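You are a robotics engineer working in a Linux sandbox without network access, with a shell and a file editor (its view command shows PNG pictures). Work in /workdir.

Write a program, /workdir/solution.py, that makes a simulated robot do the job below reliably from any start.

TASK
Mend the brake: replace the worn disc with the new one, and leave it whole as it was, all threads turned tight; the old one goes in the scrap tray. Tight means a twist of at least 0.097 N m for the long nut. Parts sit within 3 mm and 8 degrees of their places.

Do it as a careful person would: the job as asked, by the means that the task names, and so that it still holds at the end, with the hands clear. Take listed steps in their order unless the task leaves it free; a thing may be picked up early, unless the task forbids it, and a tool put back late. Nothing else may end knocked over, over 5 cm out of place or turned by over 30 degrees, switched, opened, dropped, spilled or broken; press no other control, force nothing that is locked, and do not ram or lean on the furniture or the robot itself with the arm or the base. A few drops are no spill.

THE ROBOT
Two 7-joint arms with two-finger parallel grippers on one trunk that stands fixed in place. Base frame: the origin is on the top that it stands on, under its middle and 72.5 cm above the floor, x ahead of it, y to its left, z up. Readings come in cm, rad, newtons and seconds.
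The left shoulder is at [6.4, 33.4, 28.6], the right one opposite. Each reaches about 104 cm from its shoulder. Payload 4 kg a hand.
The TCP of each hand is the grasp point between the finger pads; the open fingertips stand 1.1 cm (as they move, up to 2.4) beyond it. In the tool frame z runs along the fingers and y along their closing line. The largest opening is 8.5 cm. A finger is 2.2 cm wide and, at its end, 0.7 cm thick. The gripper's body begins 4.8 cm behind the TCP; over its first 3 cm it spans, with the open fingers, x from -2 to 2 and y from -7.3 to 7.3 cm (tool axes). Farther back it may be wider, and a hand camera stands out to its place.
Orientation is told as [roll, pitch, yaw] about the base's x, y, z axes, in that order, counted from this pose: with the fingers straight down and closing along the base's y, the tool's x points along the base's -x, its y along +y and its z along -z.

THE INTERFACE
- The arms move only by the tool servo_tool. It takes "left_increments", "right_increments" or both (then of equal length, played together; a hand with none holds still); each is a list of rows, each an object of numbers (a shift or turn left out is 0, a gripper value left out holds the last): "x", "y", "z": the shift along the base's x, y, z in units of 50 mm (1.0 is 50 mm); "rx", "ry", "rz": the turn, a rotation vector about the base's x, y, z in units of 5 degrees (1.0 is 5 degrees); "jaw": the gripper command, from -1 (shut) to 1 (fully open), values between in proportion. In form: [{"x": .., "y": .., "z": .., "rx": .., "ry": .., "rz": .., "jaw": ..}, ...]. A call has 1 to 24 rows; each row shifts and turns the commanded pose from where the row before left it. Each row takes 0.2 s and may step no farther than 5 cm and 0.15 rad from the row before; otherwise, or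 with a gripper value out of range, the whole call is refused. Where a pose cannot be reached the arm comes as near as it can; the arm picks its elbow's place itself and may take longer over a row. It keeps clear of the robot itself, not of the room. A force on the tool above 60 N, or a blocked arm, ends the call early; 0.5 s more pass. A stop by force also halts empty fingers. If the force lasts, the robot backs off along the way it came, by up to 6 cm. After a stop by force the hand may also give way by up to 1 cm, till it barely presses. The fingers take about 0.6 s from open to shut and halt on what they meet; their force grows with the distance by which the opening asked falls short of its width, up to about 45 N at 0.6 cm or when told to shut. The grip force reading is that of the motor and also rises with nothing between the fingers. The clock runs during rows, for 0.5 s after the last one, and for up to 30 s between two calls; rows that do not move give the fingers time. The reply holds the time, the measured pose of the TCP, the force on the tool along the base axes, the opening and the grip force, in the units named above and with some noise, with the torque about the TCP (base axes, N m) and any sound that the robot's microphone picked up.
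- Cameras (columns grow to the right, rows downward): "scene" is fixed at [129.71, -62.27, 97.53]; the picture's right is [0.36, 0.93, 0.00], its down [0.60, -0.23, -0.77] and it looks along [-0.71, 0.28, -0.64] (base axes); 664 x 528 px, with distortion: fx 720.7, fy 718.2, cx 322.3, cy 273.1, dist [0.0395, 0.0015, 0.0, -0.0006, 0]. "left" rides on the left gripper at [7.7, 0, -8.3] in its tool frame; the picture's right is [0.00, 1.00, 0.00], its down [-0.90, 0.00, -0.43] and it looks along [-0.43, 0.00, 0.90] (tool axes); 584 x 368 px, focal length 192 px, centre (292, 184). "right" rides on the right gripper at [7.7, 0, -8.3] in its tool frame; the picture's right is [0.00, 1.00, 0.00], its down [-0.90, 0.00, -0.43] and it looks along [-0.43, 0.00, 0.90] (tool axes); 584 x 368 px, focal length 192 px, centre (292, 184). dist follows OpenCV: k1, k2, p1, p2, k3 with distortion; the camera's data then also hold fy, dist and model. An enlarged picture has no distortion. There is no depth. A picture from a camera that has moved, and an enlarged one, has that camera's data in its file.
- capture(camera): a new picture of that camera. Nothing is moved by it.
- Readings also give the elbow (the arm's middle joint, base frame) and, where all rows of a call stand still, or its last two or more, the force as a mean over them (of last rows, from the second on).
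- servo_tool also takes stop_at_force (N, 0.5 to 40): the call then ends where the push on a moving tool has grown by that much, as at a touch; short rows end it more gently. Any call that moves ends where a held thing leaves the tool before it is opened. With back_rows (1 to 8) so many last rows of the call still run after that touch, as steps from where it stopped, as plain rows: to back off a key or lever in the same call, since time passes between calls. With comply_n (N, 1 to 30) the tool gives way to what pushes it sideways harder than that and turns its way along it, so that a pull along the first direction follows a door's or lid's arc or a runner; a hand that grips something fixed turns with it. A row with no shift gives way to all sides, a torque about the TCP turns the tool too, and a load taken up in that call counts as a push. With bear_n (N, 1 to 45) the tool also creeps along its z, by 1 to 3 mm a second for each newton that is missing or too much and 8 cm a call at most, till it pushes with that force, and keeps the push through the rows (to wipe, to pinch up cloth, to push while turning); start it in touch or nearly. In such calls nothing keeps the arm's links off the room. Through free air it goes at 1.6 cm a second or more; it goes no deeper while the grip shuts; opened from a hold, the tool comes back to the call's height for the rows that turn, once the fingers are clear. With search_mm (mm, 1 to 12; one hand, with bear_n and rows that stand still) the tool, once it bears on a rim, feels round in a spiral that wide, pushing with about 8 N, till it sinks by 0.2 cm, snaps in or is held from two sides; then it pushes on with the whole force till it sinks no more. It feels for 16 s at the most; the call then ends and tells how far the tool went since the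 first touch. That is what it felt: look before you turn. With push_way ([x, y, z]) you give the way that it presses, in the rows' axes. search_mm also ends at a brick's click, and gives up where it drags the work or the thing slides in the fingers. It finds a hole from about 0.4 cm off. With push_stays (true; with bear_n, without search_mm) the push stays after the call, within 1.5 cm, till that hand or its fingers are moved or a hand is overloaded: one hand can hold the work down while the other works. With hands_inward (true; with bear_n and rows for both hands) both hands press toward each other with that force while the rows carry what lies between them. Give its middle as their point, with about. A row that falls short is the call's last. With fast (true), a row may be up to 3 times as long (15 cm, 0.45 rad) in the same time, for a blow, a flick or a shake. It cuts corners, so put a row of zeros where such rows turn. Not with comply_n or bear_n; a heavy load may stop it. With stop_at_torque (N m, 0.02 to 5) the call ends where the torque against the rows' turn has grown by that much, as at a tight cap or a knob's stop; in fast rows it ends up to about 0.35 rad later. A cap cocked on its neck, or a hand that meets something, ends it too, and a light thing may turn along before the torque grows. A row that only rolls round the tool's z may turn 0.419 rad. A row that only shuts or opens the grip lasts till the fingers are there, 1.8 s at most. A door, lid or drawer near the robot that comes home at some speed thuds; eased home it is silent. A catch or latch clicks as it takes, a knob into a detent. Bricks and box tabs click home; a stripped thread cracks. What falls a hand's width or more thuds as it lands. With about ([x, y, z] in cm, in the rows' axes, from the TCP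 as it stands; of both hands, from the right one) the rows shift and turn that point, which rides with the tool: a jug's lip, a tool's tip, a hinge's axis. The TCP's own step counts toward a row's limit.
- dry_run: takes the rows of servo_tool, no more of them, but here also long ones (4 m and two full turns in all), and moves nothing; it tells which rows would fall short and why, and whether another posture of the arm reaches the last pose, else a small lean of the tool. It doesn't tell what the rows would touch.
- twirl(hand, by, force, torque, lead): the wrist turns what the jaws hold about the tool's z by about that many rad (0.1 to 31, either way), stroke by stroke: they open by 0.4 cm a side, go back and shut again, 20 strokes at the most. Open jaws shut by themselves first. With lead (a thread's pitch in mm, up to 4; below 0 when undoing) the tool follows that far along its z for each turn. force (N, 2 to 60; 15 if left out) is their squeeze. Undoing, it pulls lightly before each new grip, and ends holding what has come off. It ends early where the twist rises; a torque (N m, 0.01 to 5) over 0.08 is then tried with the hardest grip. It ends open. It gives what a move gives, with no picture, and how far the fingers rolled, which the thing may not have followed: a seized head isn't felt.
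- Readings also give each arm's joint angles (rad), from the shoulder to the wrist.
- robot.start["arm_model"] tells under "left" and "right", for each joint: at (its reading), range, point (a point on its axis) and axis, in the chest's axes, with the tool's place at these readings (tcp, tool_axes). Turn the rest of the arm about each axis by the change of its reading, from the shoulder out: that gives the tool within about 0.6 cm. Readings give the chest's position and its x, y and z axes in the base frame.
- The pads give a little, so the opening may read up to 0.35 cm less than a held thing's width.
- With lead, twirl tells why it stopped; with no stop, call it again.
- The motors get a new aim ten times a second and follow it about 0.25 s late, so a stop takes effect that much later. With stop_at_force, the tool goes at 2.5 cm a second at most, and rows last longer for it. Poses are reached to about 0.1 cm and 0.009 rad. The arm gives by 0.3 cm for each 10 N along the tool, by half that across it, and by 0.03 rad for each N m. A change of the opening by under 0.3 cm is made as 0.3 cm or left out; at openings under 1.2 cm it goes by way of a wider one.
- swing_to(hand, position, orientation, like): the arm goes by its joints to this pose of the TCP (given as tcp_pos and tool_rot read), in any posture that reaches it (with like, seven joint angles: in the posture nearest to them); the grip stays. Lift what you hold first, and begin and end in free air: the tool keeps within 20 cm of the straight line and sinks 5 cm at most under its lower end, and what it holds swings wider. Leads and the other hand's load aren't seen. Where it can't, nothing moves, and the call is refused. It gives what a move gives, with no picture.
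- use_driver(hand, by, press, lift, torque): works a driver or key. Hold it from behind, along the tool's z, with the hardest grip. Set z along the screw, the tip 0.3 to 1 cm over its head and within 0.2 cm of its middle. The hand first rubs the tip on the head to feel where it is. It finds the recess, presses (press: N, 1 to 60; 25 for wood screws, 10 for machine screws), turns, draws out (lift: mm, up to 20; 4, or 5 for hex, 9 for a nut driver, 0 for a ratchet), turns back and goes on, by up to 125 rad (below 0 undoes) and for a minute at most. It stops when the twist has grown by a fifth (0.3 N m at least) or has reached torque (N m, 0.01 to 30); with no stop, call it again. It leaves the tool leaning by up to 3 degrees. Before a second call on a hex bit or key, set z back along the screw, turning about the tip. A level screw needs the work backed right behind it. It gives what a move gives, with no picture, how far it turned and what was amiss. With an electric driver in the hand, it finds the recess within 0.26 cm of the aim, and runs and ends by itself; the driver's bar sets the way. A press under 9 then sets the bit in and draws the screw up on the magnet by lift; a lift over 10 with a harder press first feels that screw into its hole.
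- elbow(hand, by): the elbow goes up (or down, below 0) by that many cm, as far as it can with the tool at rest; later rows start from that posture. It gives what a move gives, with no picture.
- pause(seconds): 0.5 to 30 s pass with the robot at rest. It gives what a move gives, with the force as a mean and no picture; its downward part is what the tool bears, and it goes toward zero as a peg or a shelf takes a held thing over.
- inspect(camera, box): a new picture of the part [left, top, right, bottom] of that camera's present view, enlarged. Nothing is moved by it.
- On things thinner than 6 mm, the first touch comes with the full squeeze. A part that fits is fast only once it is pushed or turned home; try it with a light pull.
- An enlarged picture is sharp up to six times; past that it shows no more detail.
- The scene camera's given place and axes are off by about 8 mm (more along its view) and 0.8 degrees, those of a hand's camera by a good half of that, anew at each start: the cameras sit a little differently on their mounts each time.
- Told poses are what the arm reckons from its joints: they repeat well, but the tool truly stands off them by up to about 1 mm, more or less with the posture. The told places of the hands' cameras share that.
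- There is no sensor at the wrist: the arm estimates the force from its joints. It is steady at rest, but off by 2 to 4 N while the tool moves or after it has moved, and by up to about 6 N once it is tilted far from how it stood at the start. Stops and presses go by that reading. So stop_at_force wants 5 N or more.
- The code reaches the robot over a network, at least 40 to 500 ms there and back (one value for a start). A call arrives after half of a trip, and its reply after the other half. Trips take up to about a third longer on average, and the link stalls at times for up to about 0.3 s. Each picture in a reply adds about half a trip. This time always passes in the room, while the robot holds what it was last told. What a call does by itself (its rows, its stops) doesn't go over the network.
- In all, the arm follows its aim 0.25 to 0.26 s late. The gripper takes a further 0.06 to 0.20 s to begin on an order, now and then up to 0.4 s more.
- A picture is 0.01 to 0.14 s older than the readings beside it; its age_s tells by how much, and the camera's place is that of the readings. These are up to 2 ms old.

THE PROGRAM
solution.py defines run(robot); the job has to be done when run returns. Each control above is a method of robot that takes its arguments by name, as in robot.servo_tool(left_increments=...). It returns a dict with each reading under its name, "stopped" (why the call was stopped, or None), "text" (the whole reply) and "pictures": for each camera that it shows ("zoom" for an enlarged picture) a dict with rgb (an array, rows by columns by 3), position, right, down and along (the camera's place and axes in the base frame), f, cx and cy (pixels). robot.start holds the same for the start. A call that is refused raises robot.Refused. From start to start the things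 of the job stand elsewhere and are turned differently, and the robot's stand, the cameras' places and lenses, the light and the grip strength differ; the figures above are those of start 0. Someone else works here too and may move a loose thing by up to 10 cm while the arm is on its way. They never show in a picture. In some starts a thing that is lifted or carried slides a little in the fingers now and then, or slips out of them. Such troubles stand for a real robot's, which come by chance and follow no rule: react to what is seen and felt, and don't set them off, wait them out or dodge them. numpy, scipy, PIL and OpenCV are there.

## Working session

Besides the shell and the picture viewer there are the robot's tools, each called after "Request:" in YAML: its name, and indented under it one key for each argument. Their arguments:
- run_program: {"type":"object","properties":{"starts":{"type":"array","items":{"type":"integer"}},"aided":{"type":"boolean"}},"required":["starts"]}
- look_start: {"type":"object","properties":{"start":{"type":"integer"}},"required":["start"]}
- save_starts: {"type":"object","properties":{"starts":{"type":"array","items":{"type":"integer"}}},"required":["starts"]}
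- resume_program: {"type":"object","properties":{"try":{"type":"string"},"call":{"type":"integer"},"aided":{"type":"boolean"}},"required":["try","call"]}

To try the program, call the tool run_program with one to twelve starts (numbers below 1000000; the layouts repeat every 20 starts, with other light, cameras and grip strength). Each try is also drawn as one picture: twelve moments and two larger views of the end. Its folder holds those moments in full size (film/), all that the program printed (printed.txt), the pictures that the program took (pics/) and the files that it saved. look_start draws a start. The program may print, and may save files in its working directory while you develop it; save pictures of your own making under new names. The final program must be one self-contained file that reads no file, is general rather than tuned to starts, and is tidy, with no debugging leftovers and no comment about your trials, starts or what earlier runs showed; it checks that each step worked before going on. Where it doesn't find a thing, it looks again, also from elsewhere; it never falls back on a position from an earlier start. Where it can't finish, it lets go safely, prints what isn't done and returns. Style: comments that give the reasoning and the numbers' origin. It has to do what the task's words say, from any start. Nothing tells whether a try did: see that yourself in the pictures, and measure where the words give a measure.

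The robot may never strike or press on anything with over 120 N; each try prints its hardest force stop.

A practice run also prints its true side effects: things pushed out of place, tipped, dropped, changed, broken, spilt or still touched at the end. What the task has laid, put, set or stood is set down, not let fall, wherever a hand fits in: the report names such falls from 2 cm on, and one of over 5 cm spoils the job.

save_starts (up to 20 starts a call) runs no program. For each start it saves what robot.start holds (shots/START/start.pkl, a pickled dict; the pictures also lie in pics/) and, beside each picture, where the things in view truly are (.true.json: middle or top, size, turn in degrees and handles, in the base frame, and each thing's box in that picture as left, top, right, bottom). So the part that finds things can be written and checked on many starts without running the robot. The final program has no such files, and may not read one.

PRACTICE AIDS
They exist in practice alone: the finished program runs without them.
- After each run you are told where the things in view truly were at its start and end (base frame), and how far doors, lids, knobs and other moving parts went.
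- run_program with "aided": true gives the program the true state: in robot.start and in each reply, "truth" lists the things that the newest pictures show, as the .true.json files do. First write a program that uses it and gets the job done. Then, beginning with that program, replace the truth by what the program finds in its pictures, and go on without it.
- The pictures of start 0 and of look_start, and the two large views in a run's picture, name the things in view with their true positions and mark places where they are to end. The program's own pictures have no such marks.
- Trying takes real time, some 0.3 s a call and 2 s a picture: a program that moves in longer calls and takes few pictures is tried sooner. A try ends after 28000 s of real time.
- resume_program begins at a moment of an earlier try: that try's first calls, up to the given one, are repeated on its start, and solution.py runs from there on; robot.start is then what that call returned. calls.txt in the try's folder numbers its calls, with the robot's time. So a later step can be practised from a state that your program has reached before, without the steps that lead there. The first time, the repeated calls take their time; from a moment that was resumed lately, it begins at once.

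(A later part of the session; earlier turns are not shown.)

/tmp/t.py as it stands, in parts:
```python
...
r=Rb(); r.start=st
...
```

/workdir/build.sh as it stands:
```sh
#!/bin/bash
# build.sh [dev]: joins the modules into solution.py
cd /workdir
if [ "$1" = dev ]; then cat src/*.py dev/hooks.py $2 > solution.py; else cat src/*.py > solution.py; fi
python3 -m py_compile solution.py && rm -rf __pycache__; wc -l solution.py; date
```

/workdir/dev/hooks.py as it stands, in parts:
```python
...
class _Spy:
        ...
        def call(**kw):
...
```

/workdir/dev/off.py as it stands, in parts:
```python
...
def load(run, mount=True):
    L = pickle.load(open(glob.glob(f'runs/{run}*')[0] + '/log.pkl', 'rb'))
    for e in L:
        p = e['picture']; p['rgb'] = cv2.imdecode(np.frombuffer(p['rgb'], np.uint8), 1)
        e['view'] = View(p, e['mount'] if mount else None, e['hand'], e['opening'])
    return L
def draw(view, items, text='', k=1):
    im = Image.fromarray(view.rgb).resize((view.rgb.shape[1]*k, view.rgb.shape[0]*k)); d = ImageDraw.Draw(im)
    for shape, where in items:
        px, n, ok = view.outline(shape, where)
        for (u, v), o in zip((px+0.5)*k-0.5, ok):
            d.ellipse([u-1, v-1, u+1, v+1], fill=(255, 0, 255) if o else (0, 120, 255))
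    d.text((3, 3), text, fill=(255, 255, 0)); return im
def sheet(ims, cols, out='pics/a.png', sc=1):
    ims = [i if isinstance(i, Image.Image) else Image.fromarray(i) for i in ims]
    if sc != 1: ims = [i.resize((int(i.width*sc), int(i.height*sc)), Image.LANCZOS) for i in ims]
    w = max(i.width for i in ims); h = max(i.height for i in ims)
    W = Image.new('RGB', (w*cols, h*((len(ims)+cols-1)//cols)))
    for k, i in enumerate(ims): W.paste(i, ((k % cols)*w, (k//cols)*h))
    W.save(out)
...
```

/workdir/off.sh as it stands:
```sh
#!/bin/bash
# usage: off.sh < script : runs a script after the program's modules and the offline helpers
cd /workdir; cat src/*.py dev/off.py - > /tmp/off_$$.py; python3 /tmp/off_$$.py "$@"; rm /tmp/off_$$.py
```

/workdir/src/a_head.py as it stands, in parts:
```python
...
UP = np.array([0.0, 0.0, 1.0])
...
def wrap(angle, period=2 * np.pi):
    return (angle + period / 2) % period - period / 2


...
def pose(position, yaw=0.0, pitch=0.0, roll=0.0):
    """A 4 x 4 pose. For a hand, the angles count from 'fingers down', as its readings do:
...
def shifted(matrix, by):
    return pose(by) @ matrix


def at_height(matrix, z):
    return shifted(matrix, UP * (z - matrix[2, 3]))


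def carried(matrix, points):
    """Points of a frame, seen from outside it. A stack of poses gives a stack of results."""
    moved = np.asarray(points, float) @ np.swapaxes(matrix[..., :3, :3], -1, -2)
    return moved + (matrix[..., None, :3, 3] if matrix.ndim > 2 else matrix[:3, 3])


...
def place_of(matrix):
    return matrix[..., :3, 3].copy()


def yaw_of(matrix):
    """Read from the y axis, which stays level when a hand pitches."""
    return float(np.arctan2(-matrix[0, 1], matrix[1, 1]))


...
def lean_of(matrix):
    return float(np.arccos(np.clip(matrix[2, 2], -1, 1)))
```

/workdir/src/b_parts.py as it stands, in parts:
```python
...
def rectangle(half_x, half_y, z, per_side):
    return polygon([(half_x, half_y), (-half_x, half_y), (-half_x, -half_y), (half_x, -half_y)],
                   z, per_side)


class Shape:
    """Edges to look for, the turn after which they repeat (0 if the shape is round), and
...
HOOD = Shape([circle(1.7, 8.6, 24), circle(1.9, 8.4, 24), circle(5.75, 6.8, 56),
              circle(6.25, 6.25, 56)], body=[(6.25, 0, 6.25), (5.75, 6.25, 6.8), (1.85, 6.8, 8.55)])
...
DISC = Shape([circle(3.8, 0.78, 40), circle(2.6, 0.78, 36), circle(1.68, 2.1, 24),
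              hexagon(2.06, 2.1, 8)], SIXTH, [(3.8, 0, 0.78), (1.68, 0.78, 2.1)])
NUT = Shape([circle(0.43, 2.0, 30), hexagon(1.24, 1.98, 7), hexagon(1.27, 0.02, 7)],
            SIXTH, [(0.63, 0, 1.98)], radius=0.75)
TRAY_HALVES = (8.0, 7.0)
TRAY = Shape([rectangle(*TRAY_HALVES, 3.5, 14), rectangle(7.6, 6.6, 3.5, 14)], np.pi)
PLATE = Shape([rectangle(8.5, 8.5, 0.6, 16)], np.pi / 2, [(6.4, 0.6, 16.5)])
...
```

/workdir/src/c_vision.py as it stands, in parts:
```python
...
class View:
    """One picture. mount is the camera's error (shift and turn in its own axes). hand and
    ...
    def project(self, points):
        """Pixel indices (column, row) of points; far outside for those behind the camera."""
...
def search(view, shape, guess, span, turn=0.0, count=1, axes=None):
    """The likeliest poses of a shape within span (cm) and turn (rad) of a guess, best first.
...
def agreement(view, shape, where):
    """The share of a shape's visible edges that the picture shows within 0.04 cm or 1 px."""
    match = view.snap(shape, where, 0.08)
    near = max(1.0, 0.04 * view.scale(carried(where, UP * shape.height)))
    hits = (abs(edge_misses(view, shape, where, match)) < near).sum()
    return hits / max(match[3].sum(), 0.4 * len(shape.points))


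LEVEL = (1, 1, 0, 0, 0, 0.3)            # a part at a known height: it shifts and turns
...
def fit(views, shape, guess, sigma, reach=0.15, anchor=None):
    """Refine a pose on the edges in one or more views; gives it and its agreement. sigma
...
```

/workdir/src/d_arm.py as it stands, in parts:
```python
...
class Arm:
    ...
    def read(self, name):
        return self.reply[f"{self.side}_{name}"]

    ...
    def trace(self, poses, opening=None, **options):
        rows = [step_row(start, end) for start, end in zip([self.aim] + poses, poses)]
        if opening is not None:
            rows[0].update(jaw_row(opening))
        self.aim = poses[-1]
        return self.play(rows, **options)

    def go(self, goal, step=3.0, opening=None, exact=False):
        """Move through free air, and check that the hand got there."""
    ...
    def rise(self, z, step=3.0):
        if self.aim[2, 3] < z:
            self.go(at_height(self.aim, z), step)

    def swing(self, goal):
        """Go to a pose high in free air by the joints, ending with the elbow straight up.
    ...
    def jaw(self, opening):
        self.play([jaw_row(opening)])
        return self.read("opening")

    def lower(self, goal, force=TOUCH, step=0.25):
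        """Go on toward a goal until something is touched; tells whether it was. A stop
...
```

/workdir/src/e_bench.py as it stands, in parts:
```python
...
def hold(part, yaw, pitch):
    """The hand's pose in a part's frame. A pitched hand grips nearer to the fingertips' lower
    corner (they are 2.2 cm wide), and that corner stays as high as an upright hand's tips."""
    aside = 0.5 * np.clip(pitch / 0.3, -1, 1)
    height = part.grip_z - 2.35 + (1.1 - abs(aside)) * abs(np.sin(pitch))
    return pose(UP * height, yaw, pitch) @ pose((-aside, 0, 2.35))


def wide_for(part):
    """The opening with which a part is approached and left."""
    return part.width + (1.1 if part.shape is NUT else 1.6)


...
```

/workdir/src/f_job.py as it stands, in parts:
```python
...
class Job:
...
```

```bash
cd /workdir; for s in 3 4; do grep -n " hunt(" -B9 -A6 runs/016_start$s/log.txt | cut -c1-200; echo; done; ./off.sh <<'E'
L = load('016_start9')
ims = [draw(L[k]['view'], [(TRAY, pose((83.0,-20.4,0), np.radians(38)))], str(k)) for k in (30, 31, 1, 5)]
sheet(ims, 2)
E
```

```text
236-     locate ([45.11,-18.05,10.5]@[-0.8,0.0,0.0],0.96)
237- put_on(new disc) -> None 
238- best_grip(magnet) -> [0.0,0.0,5.05]@[-165.0,0.0,0.0] 
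239-  #152 852s travel<pick<take n17  p[61.93,4.8,10.09] r[-0.004,0.002,-2.334] F[1.7,-0.3,-0.1] o5.6 q[0.5,1.1,-0.3,0.7,0.3,1.3,0.1]  
240-   look 41 sight [('magnet', (63.2, 11.6, 2.0), 31.0, 0)]
241-     locate ([62.66,4.88,0.0]@[-5.5,0.0,0.0],0.09)
242-  #154 856s travel<hunt<pick n11  p[54.06,-0.57,24.03] r[-0.002,0.0,-2.547] F[1.7,0.6,1.1] o5.6 q[0.5,0.7,-0.3,1.0,0.2,1.4,-0.1]  
243-   look 42 hunt [('magnet', (64.0, 13.8, 2.0), 32.0, 0)]
244- spot(magnet) -> True [64.63,12.98,0.0]@[31.9,0.0,0.0]
245: hunt(magnet) -> None [64.63,12.98,0.0]@[31.9,0.0,0.0]
246- best_grip(magnet) -> None 
247- pick(magnet) -> False 
248- best_grip(magnet) -> [-0.12,0.0,5.21]@[180.0,10.0,0.0] 
249-  #156 866s travel<pick<take n13  p[64.57,12.97,10.24] r[0.0,0.175,-2.581] F[2.4,1.3,1.0] o5.6 q[0.6,1.1,-0.2,0.6,0.2,1.2,-0.2]  
250-   look 43 sight [('tray', (98.0, 33.0, 2.3), 0.0, 0), ('sleeve', (105.6, 29.0, 2.9), -144.0, 0)]
251-     locate ([64.64,12.92,0.0]@[31.8,0.0,0.0],0.86)

181-  #118 760s travel<scrap n17  p[75.68,-17.01,11.8] r[0.009,0.105,-2.931] F[1.3,-1.7,-0.3] o3.4 q[0.2,1.1,-0.2,0.6,0.2,1.3,-0.1]  
182-   look 30 sight [('disc', (75.7, -17.0, 9.4), -17.0, 1)]
183-     locate ([78.08,-17.53,-0.0]@[-18.2,0.0,0.0],0.47)
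184-  #120 764s travel<hunt<scrap n11  p[62.76,-20.96,24.1] r[0.0,0.005,-2.931] F[1.7,0.0,-0.6] o3.4 q[0.1,0.7,-0.2,1.1,0.1,1.4,-0.1]  
185-   look 31 hunt [('disc', (62.6, -21.0, 21.7), -17.0, 5)]
186- spot(scrap tray) -> False [77.76,-17.65,0.0]@[-18.4,0.0,0.0]
187-  #122 769s travel<hunt<scrap n12  p[60.6,-13.36,29.98] r[0.002,0.007,-1.798] F[2.1,0.5,-1.2] o3.4 q[0.2,0.7,-0.5,0.9,0.3,1.6,0.8]  
188-   look 32 hunt [('disc', (60.6, -13.5, 27.6), 48.0, 5)]
189- spot(scrap tray) -> True [77.89,-17.53,0.0]@[-18.4,0.0,0.0]
190: hunt(scrap tray) -> None [77.89,-17.53,0.0]@[-18.4,0.0,0.0]
191- best_target() -> [75.81,-16.84,0.4]@[-18.4,0.0,0.0] 
192-  #124 773s travel<scrap n13  p[75.85,-16.88,11.78] r[0.007,0.101,-2.929] F[2.4,-0.5,-0.3] o3.4 q[0.2,1.1,-0.2,0.6,0.2,1.3,-0.1]  
193-   look 33 sight [('disc', (75.9, -16.9, 9.4), -17.0, 0)]
194-     locate ([78.03,-17.68,0.0]@[-18.2,0.0,0.0],0.55)
195-  #126 776s travel<set_down<scrap n7  p[75.89,-17.06,5.24] r[0.007,0.099,-2.929] F[1.6,-0.7,-0.4] o3.4 q[0.2,1.2,-0.2,0.7,0.2,1.2,-0.1]  
196-   look 34 check_grasp [('disc', (76.0, -17.0, 2.9), -17.0, 0)]
```

View /workdir/pics/a.png

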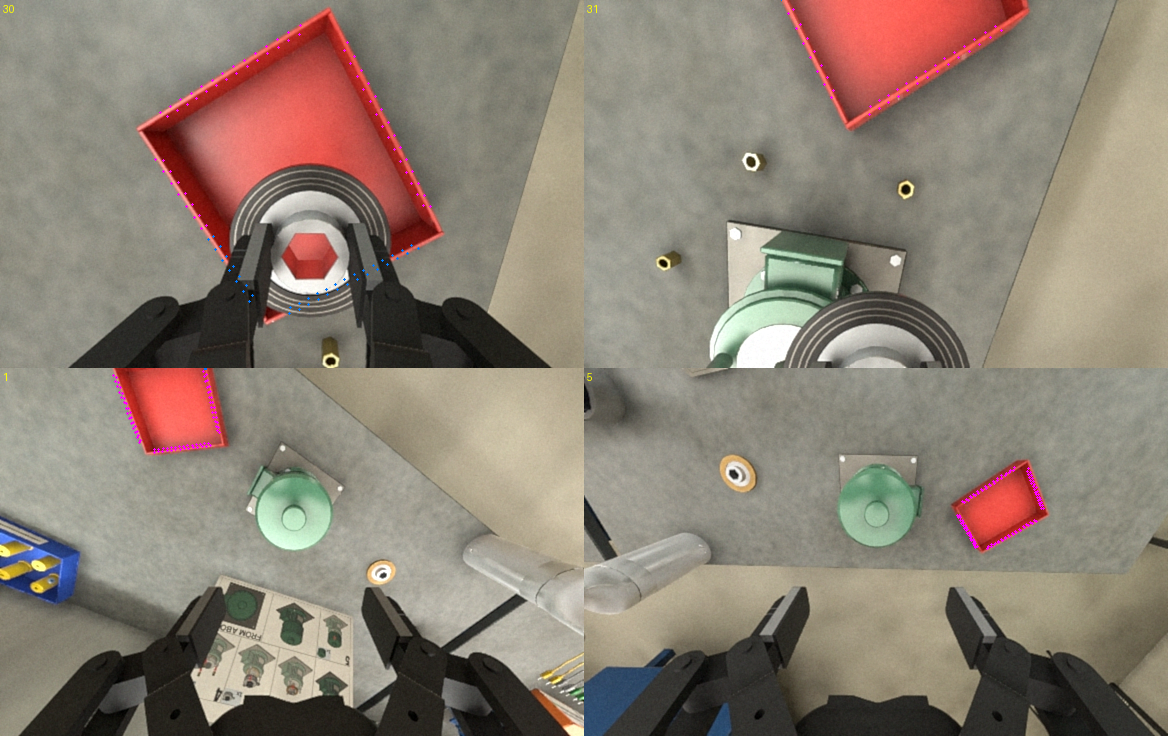

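```bash
cd /workdir; ./off.sh <<'E'
for run, k, g in (('016_start9', 30, pose((83.1,-20.4,0), np.radians(38))), ('016_start4', 30, pose((78.08,-17.53,0), np.radians(-18.2)))):
    L = load(run); v = L[k]['view']; v.screens = [(DISC, L[k]['hand'] @ L[k]['grasp'])]
    w, s = fit([v], Shape([rectangle(8, 7, 3.5, 14)], np.pi), g, LEVEL)
    print(run, s, place_of(w))
    print([ (round(d, 2), round(agreement(v, Shape([rectangle(8 - d, 7 - d, 3.5, 14)], np.pi), w), 2)) for d in np.arange(-0.1, 0.6, 0.05)])
    print([ (round(z, 2), round(agreement(v, Shape([rectangle(7.7, 6.7, z, 14)], np.pi), w), 2)) for z in np.arange(0, 0.8, 0.1)])
L = load('016_start15'); e = L[8]; v = e['view']
exp = e['hand'] @ e['grasp']; pads = e['hand'] @ pose(UP * -1.7)
for sig in ((0.5, 0.03, 0.5, 0.005, 0.2, 0.02), (0.5, 0.1, 0.5, 0.1, 0.2, 0.02)):
    best = (None, 0)
    for pitch in np.radians(np.arange(-30, 31, 6)):
        guess = pads @ pose((0, 0, 0), 0, pitch) @ np.linalg.inv(pads) @ exp
        for start in search(v, HOOD, guess, 1.2, axes=pads[:3, [0, 2]].T):
            best = max(best, fit([v], HOOD, start, sig, 0.3, anchor=pads), key=lambda r: r[1])
    rel = np.linalg.inv(pads) @ best[0] @ np.linalg.inv(exp) @ pads
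    print(best[1], place_of(rel), Rotation.from_matrix(rel[:3,:3]).as_rotvec(degrees=True), carried(best[0], UP*4.3), np.degrees(lean_of(best[0])))
ims = [draw(v, [(HOOD, best[0])])]
for run, k in (('016_start3', 43), ('016_start9', 28), ('016_start7', 35)):
    ims.append(load(run)[k]['view'].rgb)
sheet(ims, 2)
E
```

```text
016_start9 1.0 [ 83.031 -20.376  -0.   ]
[(np.float64(-0.1), np.float64(0.0)), (np.float64(-0.05), np.float64(0.47)), (np.float64(0.0), np.float64(1.0)), (np.float64(0.05), np.float64(0.86)), (np.float64(0.1), np.float64(0.08)), (np.float64(0.15), np.float64(0.0)), (np.float64(0.2), np.float64(0.19)), (np.float64(0.25), np.float64(0.94)), (np.float64(0.3), np.float64(0.94)), (np.float64(0.35), np.float64(0.39)), (np.float64(0.4), np.float64(0.0)), (np.float64(0.45), np.float64(0.0)), (np.float64(0.5), np.float64(0.08)), (np.float64(0.55), np.float64(0.14))]
[(np.float64(0.0), np.float64(0.03)), (np.float64(0.1), np.float64(0.08)), (np.float64(0.2), np.float64(0.24)), (np.float64(0.3), np.float64(0.73)), (np.float64(0.4), np.float64(0.97)), (np.float64(0.5), np.float64(0.97)), (np.float64(0.6), np.float64(0.95)), (np.float64(0.7), np.float64(0.78))]
016_start4 0.9473684210526315 [ 77.908 -17.61   -0.   ]
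[(np.float64(-0.1), np.float64(0.0)), (np.float64(-0.05), np.float64(0.24)), (np.float64(0.0), np.float64(0.95)), (np.float64(0.05), np.float64(0.84)), (np.float64(0.1), np.float64(0.45)), (np.float64(0.15), np.float64(0.05)), (np.float64(0.2), np.float64(0.32)), (np.float64(0.25), np.float64(0.79)), (np.float64(0.3), np.float64(0.71)), (np.float64(0.35), np.float64(0.26)), (np.float64(0.4), np.float64(0.18)), (np.float64(0.45), np.float64(0.05)), (np.float64(0.5), np.float64(0.13)), (np.float64(0.55), np.float64(0.32))]
[(np.float64(0.0), np.float64(0.08)), (np.float64(0.1), np.float64(0.13)), (np.float64(0.2), np.float64(0.45)), (np.float64(0.3), np.float64(0.67)), (np.float64(0.4), np.float64(0.9)), (np.float64(0.5), np.float64(0.95)), (np.float64(0.6), np.float64(0.72)), (np.float64(0.7), np.float64(0.72))]
0.36363636363636365 [ 0.103  0.017 -0.575] [0.129 9.709 0.014] [25.343  0.755  5.252] 9.711640447456043
0.8152173913043478 [ 0.047 -0.008  0.076] [4.679 7.905 0.741] [25.131  0.616  5.899] 9.243408564246675
```

View /workdir/pics/a.png

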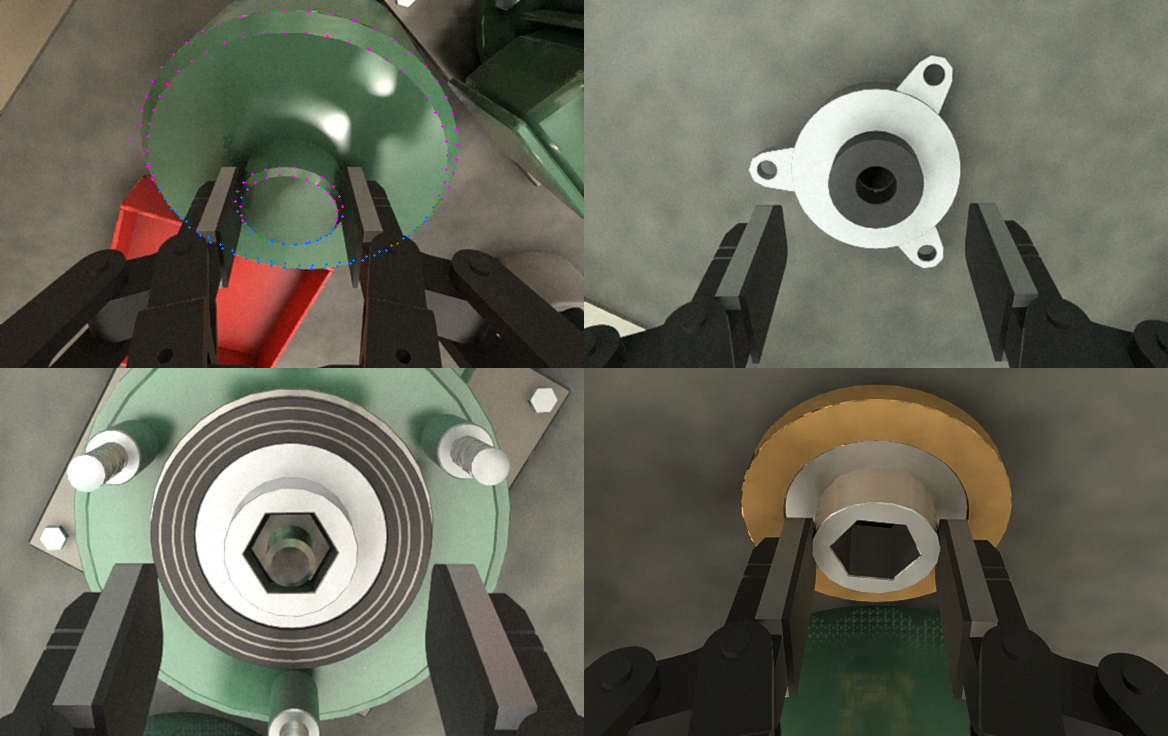

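```bash
cd /workdir; grep -c "out of reach\|REFUSED" runs/016*/log.txt | tr '\n' ' '; ls runs/016_start1/film; python3 - <<'E'
from PIL import Image
import glob
ims=[]
for s in (1,6):
    f=sorted(glob.glob(f'runs/016_start{s}/film/*'))
    ims += [Image.open(x).convert('RGB') for x in f[-1:]]
w=sum(i.width for i in ims); W=Image.new('RGB',(w,max(i.height for i in ims))); x=0
for i in ims: W.paste(i,(x,0)); x+=i.width
W.save('pics/a.png'); print(W.size)
E
```

```text
runs/016_start1/log.txt:0 runs/016_start10/log.txt:0 runs/016_start11/log.txt:0 runs/016_start12/log.txt:0 runs/016_start15/log.txt:0 runs/016_start17/log.txt:0 runs/016_start2/log.txt:0 runs/016_start3/log.txt:0 runs/016_start4/log.txt:0 runs/016_start6/log.txt:0 runs/016_start7/log.txt:0 runs/016_start9/log.txt:0 00_0s.png
01_16s.png
02_36s.png
03_47s.png
04_63s.png
05_76s.png
06_225s.png
07_290s.png
08_459s.png
09_536s.png
10_733s.png
11_773s.png
(1280, 400)
```

View /workdir/pics/a.png

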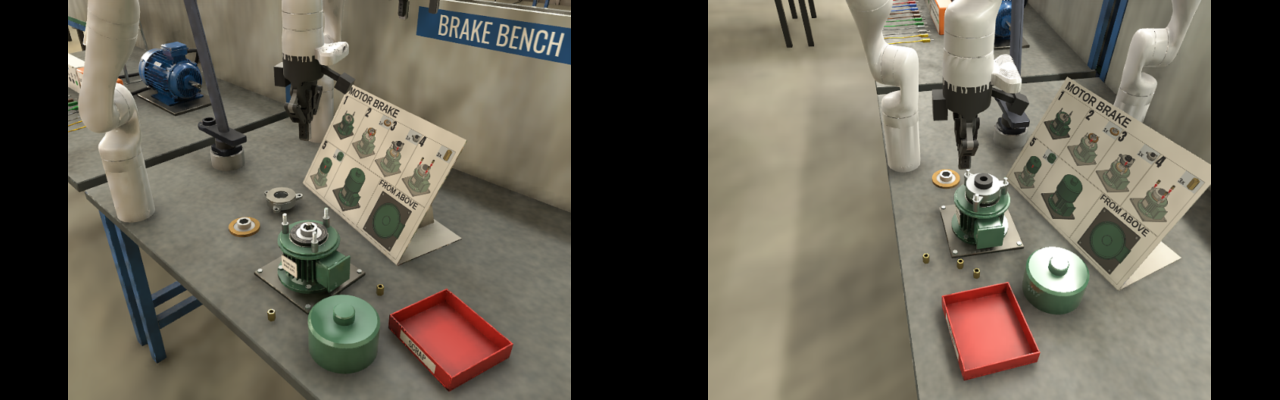

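```bash
cd /workdir; grep -n " scrap() \|parking()\| spot(\|set_down() " -A0 runs/016_start10/log.txt | cut -c1-120; grep -n " scrap() " -B6 runs/016_start10/log.txt | cut -c1-150; sed -n 118,126p runs/016_start10/calls.txt | cut -c1-100; python3 -c "
import pickle
s=pickle.load(open('shots/10/start.pkl','rb')); p=s['pictures']['scene']; print(p['position'],p['along'])"; grep "take_off(.*)" -B2 runs/016_start10/log.txt | grep locate
```

```text
19: spot(new disc) -> True [35.29,-12.04,0.0]@[-10.8,0.0,0.0]
20: spot(scrap tray) -> True [83.86,-11.98,0.0]@[1.5,0.0,0.0]
--
33: parking() -> [36.91,-25.11,0.0]@[0.0,0.0,0.0] 
--
42: set_down() -> True 
--
66: parking() -> [68.91,-22.11,0.0]@[180.0,0.0,0.0] 
--
76: set_down() -> True 
--
94: parking() -> [68.91,-14.11,0.0]@[-150.0,0.0,0.0] 
--
104: set_down() -> True 
--
122: parking() -> [63.91,-4.11,0.0]@[-150.0,0.0,0.0] 
--
132: set_down() -> True 
--
147: parking() -> [73.91,-30.11,0.0]@[0.0,0.0,0.0] 
--
156: set_down() -> True 
--
186: set_down() -> True 
--
189: scrap() -> None 
183-  #118 760s lower<set_down<scrap n6 {'stop_at_force': 6.0} p[81.38,-12.13,3.99] r[-0.004,0.351,-3.119] F[-0.9,0.5,2.6] o3.4 q[0.3,1.2,0.1,0.8,0.0,
184-  #119 761s jaw<let_go<set_down n1  p[81.33,-12.19,3.97] r[-0.004,0.351,-3.11] F[-0.5,1.7,1.1] o4.99 q[0.3,1.2,0.1,0.8,0.0,0.8,-0.3]  
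185-  #120 763s go<let_go<set_down n6  p[81.32,-12.16,9.03] r[-0.004,0.351,-3.11] F[-0.4,0.6,0.9] o4.99 q[0.3,1.1,0.1,0.8,0.0,0.9,-0.3]  
186- set_down() -> True 
187-   look 32 sight [('disc', (81.7, -12.1, 1.5), -27.0, 0)]
188-     locate ([81.76,-12.11,0.4]@[-26.4,0.0,0.0],0.96)
189: scrap() -> None 
118 760.2 s servo_tool
119 761.2 s servo_tool
120 763.0 s servo_tool
121 763.0 s inspect
122 769.2 s servo_tool
123 769.3 s inspect
124 771.0 s servo_tool
125 773.2 s servo_tool
126 774.9 s servo_tool
[  8.27 -71.26  76.15] [ 0.5079  0.6012 -0.617 ]
     locate ([36.94,-25.13,0.0]@[0.0,0.0,0.0],0.90)
     locate ([69.12,-22.11,0.0]@[-177.2,0.0,0.0],0.93)
     locate ([69.06,-14.12,0.0]@[-150.0,0.0,0.0],0.92)
     locate ([64.18,-4.07,-0.0]@[-150.8,0.0,0.0],0.87)
     locate ([73.92,-30.17,0.0]@[0.9,0.0,0.0],0.80)
```

```bash
cd /workdir; sed -i 's/rectangle(7.6, 6.6, 3.5, 14)/rectangle(7.73, 6.73, 3.5, 14)/' src/b_parts.py
python3 - <<'E'
import pickle
L=pickle.load(open('/workdir/runs/016_start10/log.pkl','rb'))
m=L[-1]['mount'].tolist()
open('/workdir/dev/x.py','w').write('''
def run(robot):
    robot = _Spy(robot)
    start = dict(_pk.load(open('/workdir/shots/10/start.pkl', 'rb')))
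    class R:
        def __getattr__(s, n): return getattr(robot, n)
    r = R(); r.start = start
    job = Job(r); arm = job.arm = job.arms[1]; arm.mount = np.array(%r)
    arm.call('pause', seconds=0.5); arm.aim = arm.pose
    eye = np.array([8.27, -71.26, 76.15])
    scene = View(start['pictures']['scene'])
    from PIL import Image
    for part, where in ((job.hood, pose((36.94, -25.13, 0))), (job.magnet, pose((73.92, -30.17, 0), 0.016)), (job.new, pose((35.29, -12.04, 0), -0.19)), (job.nuts[0], pose((69.06, -14.12, 0), np.radians(-150)))):
        yaw = np.radians(-150)
        hand = where @ hold(part, yaw - yaw_of(where), 0)
        arm.rise(30); arm.go(at_height(hand, 30), opening=wide_for(part)); arm.go(shifted(hand, UP * 3)); arm.lower(hand); arm.jaw(0)
        arm.rise(32)
        P = np.array([38.0, -42, 48])
        to = (eye - P) / np.linalg.norm(eye - P)
        b = np.arctan2(to[1], to[0])
        for k, pitch in enumerate((1.2, 1.75)):
            goal = pose(P, b + np.pi, 0) @ pose((0, 0, 0), 0, pitch)
            arm.trace([pose(place_of(arm.aim) + (P - place_of(arm.aim)) * s, yaw_of(arm.aim) + wrap(b + np.pi - yaw_of(arm.aim)) * s, (0 if k == 0 else 1.2) + (pitch - (0 if k == 0 else 1.2)) * s) for s in np.linspace(0, 1, 25)[1:]])
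            c = scene.project(carried(arm.pose, UP * -(part.grip_z - 1)))
            h = 60 if part is not job.hood else 120
            box = [int(c[0] - h), int(c[1] - h * 0.8), int(c[0] + h), int(c[1] + h * 0.8)]
            box = [max(0, box[0]), max(0, box[1]), min(scene.rgb.shape[1], box[2]), min(scene.rgb.shape[0], box[3])]
            Image.fromarray(robot.inspect(camera='scene', box=box)['pictures']['zoom']['rgb']).save(f'u_{part.name[:3]}{k}.png')
        back = at_height(hand, 32); a0 = arm.aim
        arm.trace([pose(place_of(a0) + (place_of(back) - place_of(a0)) * s, yaw_of(a0) + wrap(yaw_of(back) - yaw_of(a0)) * s, 1.75 * (1 - s)) for s in np.linspace(0, 1, 25)[1:]])
        arm.go(shifted(hand, UP * 1)); arm.lower(shifted(hand, UP * -0.3)); arm.jaw(wide_for(part)); arm.aim = arm.pose
    arm.rise(30)
''' % m)
E
./build.sh dev dev/x.py
```

```text
1444 solution.py
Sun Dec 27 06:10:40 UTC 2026
```

Request:
resume_program:
  try: "runs/016_start10"
  call: 120
  aided: true

```text
start 10: the program crashed; ended at 769 s after 4 calls; force stops 0; side effects: none; picture: runs/017_start10/film.png
truly, at the start (base frame, cm): new disc middle [35.1, -12.0, 1.1], turned 48.0 degrees; brake hood middle [55.0, -18.0, 14.0], turned 0.0 degrees; scrap tray top [83.8, -12.1, 0.4], turned 1.0 degrees; leaflet middle [36.4, 9.7, 13.3], turned 5.0 degrees
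truly, at the end (base frame, cm): new disc middle [35.1, -12.0, 1.1], turned 48.0 degrees; brake magnet middle [73.8, -29.2, 2.0], turned 1.0 degrees; long nut middle [68.9, -22.1, 1.0], turned -180.0 degrees; long nut middle [68.9, -14.1, 1.0], turned -150.0 degrees; long nut middle [64.0, -4.1, 1.0], turned -150.0 degrees; brake hood middle [36.8, -25.1, 4.3], turned 3.0 degrees; worn disc middle [81.7, -12.1, 1.5], turned -27.0 degrees; scrap tray top [83.8, -12.1, 0.4], turned 1.0 degrees; scrap tray middle [83.8, -12.1, 1.8], turned 1.0 degrees; leaflet middle [36.4, 9.7, 13.3], turned 5.0 degrees
Traceback (most recent call last):
  File "solution.py", line 1428, in run
    arm.rise(30); arm.go(at_height(hand, 30), opening=wide_for(part)); arm.go(shifted(hand, UP * 3)); arm.lower(hand); arm.jaw(0)
    ~~~~~~~~^^^^
  File "solution.py", line 627, in rise
    self.go(at_height(self.aim, z), step)
    ~~~~~~~^^^^^^^^^^^^^^^^^^^^^^^^^^^^^^
  File "solution.py", line 623, in go
    raise Trouble(f"the {self.side} hand stopped {distance:.1f} cm short: {why}")
<run_path>.Trouble: the right hand stopped 0.9 cm short: out of reach
```

```bash
cd /workdir; sed -i 's/        arm.rise(30); arm.go(at_height(hand, 30)/        arm.rise(20); arm.go(at_height(hand, 30)/; s/        arm.rise(32)/        arm.rise(25)/; s/back = at_height(hand, 32)/back = at_height(hand, 28)/; s/    arm.rise(30)$/    arm.rise(20)/' dev/x.py; sed -i 's/arm.go(at_height(hand, 30), opening/arm.go(at_height(hand, 25), opening/' dev/x.py; ./build.sh dev dev/x.py
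```

```text
1444 solution.py
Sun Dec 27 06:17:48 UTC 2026
```

Request:
resume_program:
  try: "runs/016_start10"
  call: 120
  aided: true

```text
start 10: the program crashed; ended at 825 s after 26 calls; force stops 0; side effects: bk magnet is still touched; picture: runs/018_start10/film.png
truly, at the start (base frame, cm): new disc middle [35.1, -12.0, 1.1], turned 48.0 degrees; brake hood middle [55.0, -18.0, 14.0], turned 0.0 degrees; scrap tray top [83.8, -12.1, 0.4], turned 1.0 degrees; leaflet middle [36.4, 9.7, 13.3], turned 5.0 degrees
truly, at the end (base frame, cm): new disc middle [35.1, -12.0, 1.1], turned 48.0 degrees; brake magnet middle [45.8, -42.5, 41.3], turned -141.0 degrees; long nut middle [68.9, -22.1, 1.0], turned -180.0 degrees; long nut middle [68.9, -14.1, 1.0], turned -150.0 degrees; long nut middle [64.0, -4.1, 1.0], turned -150.0 degrees; brake hood middle [36.9, -25.2, 4.3], turned 3.0 degrees; worn disc middle [81.7, -12.1, 1.5], turned -27.0 degrees; leaflet middle [36.4, 9.7, 13.3], turned 5.0 degrees
Traceback (most recent call last):
  File "solution.py", line 1435, in run
    arm.trace([pose(place_of(arm.aim) + (P - place_of(arm.aim)) * s, yaw_of(arm.aim) + wrap(b + np.pi - yaw_of(arm.aim)) * s, (0 if k == 0 else 1.2) + (pitch - (0 if k == 0 else 1.2)) * s) for s in np.linspace(0, 1, 25)[1:]])
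    ~~~~~~~~~^^^^^^^^^^^^^^^^^^^^^^^^^^^^^^^^^^^^^^^^^^^^^^^^^^^^^^^^^^^^^^^^^^^^^^^^^^^^^^^^^^^^^^^^^^^^^^^^^^^^^^^^^^^^^^^^^^^^^^^^^^^^^^^^^^^^^^^^^^^^^^^^^^^^^^^^^^^^^^^^^^^^^^^^^^^^^^^^^^^^^^^^^^^^^^^^^^^^^^^^^^^^^^^^^^^^
  File "solution.py", line 611, in trace
    return self.play(rows, **options)
           ~~~~~~~~~^^^^^^^^^^^^^^^^^
  File "solution.py", line 573, in play
    reply = self.call("servo_tool", **{f"{self.side}_increments": rows[first:first + 24]},
  File "solution.py", line 562, in call
    self.reply = getattr(self.robot, control)(**arguments)
                 ~~~~~~~~~~~~~~~~~~~~~~~~~~~~^^^^^^^^^^^^^
  File "solution.py", line 1356, in call
    try: r = f(**kw)
             ~^^^^^^
Refused: row 1 steps farther than a row can; nothing moved
```

```bash
cd /workdir; ls runs/018_start10; cut -c1-260 runs/018_start10/log.txt | tail -n 18; python3 - <<'E'
from PIL import Image
import glob
f=sorted(glob.glob('/workdir/runs/018_start10/u_*'))
ims=[Image.open(x) for x in f]
W=Image.new('RGB',(sum(i.width for i in ims),ims[0].height)); x=0
for i in ims: W.paste(i,(x,0)); x+=i.width
W=W.resize((W.width*2//3,W.height*2//3)); W.save('/workdir/pics/a.png')
E
```

```text
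calls.txt
film
film.png
log.txt
pics
printed.txt
solution.py
u_hoo0.png
u_hoo1.png
u_mag0.png
  #6 777s jaw n1  p[36.95,-25.12,9.49] r[0.001,-0.002,-2.619] F[-0.1,1.8,2.1] o3.75 q[0.2,0.4,-0.1,2.2,0.1,0.5,0.2]  
  #7 779s go<rise n8  p[36.93,-25.1,25.12] r[0.001,-0.002,-2.619] F[0.2,1.0,-1.4] o3.75 q[0.1,0.1,-0.1,1.9,0.0,1.1,0.3]  
  #8 785s  n24  p[37.9,-41.85,48.1] r[-0.004,1.199,0.77] F[2.4,0.6,0.2] o3.75 q[0.8,0.8,1.2,1.2,0.4,2.1,-1.7]  
  #10 791s  n24  p[37.91,-41.93,48.13] r[-3.131,1.393,-2.361] F[2.4,0.3,-0.7] o3.75 q[0.8,1.1,1.4,1.4,0.6,1.9,-1.6]  
  #12 797s  n24  p[36.99,-25.12,28.18] r[0.005,0.0,-2.62] F[-1.0,1.9,-1.2] o3.75 q[2.7,-0.1,2.4,1.9,0.0,1.2,0.3]  
  #13 799s go n8  p[36.89,-25.08,10.67] r[0.005,0.0,-2.62] F[0.5,1.0,-1.7] o3.75 q[2.8,-0.4,2.4,2.2,0.5,0.6,-0.2]  
  #14 800s go n1  p[36.98,-25.16,10.38] r[-0.004,-0.003,-2.613] F[-0.3,0.7,-1.0] o3.75 q[2.8,-0.5,2.4,2.2,0.5,0.6,-0.2]  
  #15 802s lower n8 {'stop_at_force': 6.0} p[37.0,-25.16,9.5] r[-0.002,-0.003,-2.613] F[-0.6,1.6,-1.3] o3.75 q[2.8,-0.5,2.4,2.2,0.6,0.6,-0.2] stopped in row 8 (right hand): the force on the tool changed by as much as was asked; the commanded pose now lies on t
  #16 803s lower n2 {'stop_at_force': 6.0} p[37.02,-25.14,9.49] r[0.0,-0.002,-2.617] F[-0.2,1.7,-0.6] o3.75 q[2.8,-0.5,2.4,2.2,0.6,0.6,-0.2] stopped in row 2 (right hand): the force on the tool changed by as much as was asked; the commanded pose now lies on th
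  #17 804s jaw n1  p[37.01,-25.13,9.48] r[0.0,-0.002,-2.617] F[-0.2,1.7,1.2] o5.41 q[2.8,-0.5,2.4,2.2,0.6,0.6,-0.2]  
  #18 806s go<rise n6  p[36.96,-25.12,20.0] r[0.0,0.0,-2.617] F[0.1,1.0,0.4] o5.41 q[2.5,-0.2,2.2,2.1,0.3,0.9,0.0]  
  #19 810s go n15  p[73.88,-30.21,24.98] r[-0.002,0.001,-2.615] F[-0.9,1.8,1.3] o5.68 q[3.1,-1.2,2.0,0.2,1.0,1.9,0.4]  
  #20 812s go n8  p[73.86,-30.17,8.02] r[0.0,0.0,-2.615] F[-0.8,1.2,1.8] o5.68 q[2.9,-1.3,2.0,0.8,1.1,1.5,0.1]  
  #21 816s lower n14 {'stop_at_force': 6.0} p[73.94,-30.2,5.1] r[0.001,0.002,-2.615] F[0.1,1.0,2.3] o5.68 q[2.9,-1.3,2.0,0.8,1.1,1.4,0.1]  
  #22 817s jaw n1  p[73.93,-30.15,5.12] r[0.0,0.002,-2.615] F[0.2,1.0,2.3] o3.96 q[2.9,-1.3,2.0,0.8,1.1,1.4,0.1]  
  #23 820s go<rise n9  p[73.93,-30.21,24.98] r[-0.002,0.0,-2.616] F[-0.1,0.8,-4.0] o3.96 q[3.1,-1.2,1.9,0.2,1.2,1.9,0.4]  
  #24 824s  n24  p[45.46,-39.6,43.11] r[0.005,0.941,1.393] F[1.6,0.1,-4.7] o3.91 q[3.1,-0.5,2.5,1.4,1.0,2.0,-2.2]  ['right hand out of reach, approached as far as the arm can: row 20 (row 20: joint 1, 6 at its end (1 is at the shoulder); short by 1.7 cm and 0.
  REFUSED servo_tool row 1 steps farther than a row can; nothing moved
```

View /workdir/pics/a.png

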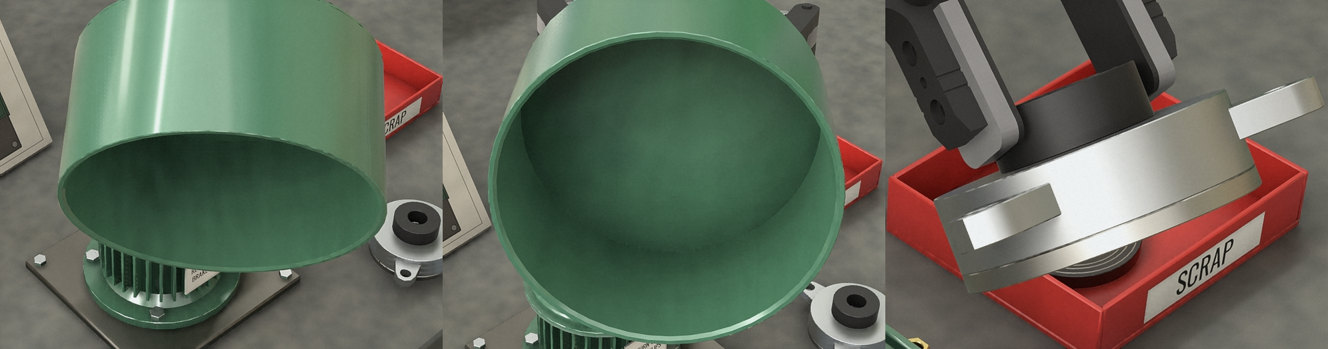

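```bash
cd /workdir; python3 - <<'E'
s=open('dev/x.py').read()
s=s.replace("((job.hood, pose((36.94, -25.13, 0))), (job.magnet","((job.magnet")
a=s.index("        P = np.array"); b=s.index("        arm.go(shifted(hand, UP * 1))")
s=s[:a]+'''        P = np.array([38.0, -42, 48])
        to = (eye - P) / np.linalg.norm(eye - P)
        b = np.arctan2(to[1], to[0])
        arm.go(pose((45, -38, 40), yaw))
        goal = pose(P, b + np.pi, 0) @ pose((0, 0, 0), 0, 1.95)
        arm.call('swing_to', hand='right', position=P.tolist(), orientation=Rotation.from_matrix(goal[:3, :3]).as_euler('xyz').tolist())
        c = scene.project(carried(arm.pose, UP * -(part.grip_z - 1)))
        h = 110 if part.shape is not NUT else 56
        box = [int(c[0] - h), int(c[1] - h * 0.8), int(c[0] + h), int(c[1] + h * 0.8)]
        box = [max(0, box[0]), max(0, box[1]), min(scene.rgb.shape[1], box[2]), min(scene.rgb.shape[0], box[3])]
        Image.fromarray(robot.inspect(camera='scene', box=box)['pictures']['zoom']['rgb']).save(f'u_{part.name[:3]}.png')
        arm.swing(pose((45, -38, 40), yaw)); arm.go(at_height(hand, 24))
'''+s[b:]
open('dev/x.py','w').write(s)
E
./build.sh dev dev/x.py
```

```text
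1443 solution.py
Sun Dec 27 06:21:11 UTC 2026
```

Request:
resume_program:
  try: "runs/016_start10"
  call: 120
  aided: true

```text
start 10: the program crashed; ended at 782 s after 9 calls; force stops 0; side effects: bk magnet is still touched; picture: runs/019_start10/film.png
truly, at the start (base frame, cm): new disc middle [35.1, -12.0, 1.1], turned 48.0 degrees; brake hood middle [55.0, -18.0, 14.0], turned 0.0 degrees; scrap tray top [83.8, -12.1, 0.4], turned 1.0 degrees; leaflet middle [36.4, 9.7, 13.3], turned 5.0 degrees
truly, at the end (base frame, cm): new disc middle [35.1, -12.0, 1.1], turned 48.0 degrees; brake magnet middle [44.9, -37.0, 36.8], turned -2.0 degrees; long nut middle [68.9, -22.1, 1.0], turned -180.0 degrees; long nut middle [64.0, -4.1, 1.0], turned -150.0 degrees; brake hood middle [36.8, -25.1, 4.3], turned 3.0 degrees; worn disc middle [81.7, -12.1, 1.5], turned -27.0 degrees; leaflet middle [36.4, 9.7, 13.3], turned 5.0 degrees
Traceback (most recent call last):
  File "solution.py", line 1435, in run
    arm.call('swing_to', hand='right', position=P.tolist(), orientation=Rotation.from_matrix(goal[:3, :3]).as_euler('xyz').tolist())
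    ~~~~~~~~^^^^^^^^^^^^^^^^^^^^^^^^^^^^^^^^^^^^^^^^^^^^^^^^^^^^^^^^^^^^^^^^^^^^^^^^^^^^^^^^^^^^^^^^^^^^^^^^^^^^^^^^^^^^^^^^^^^^^^^^
  File "solution.py", line 562, in call
    self.reply = getattr(self.robot, control)(**arguments)
                 ~~~~~~~~~~~~~~~~~~~~~~~~~~~~^^^^^^^^^^^^^
  File "solution.py", line 1356, in call
    try: r = f(**kw)
             ~^^^^^^
Refused: it found no way there; nothing moved
```

```bash
cd /workdir; python3 - <<'E'
from PIL import Image
import glob
f=sorted(glob.glob('/workdir/runs/019_start10/u_*'))
ims=[Image.open(x) for x in f]
W=Image.new('RGB',(sum(i.width for i in ims),ims[0].height)); x=0
for i in ims: W.paste(i,(x,0)); x+=i.width
W=W.resize((W.width*2//3,W.height*2//3)); W.save('/workdir/pics/a.png')
E
```

```text
Traceback (most recent call last):
  File "<stdin>", line 5, in <module>
IndexError: list index out of range
```

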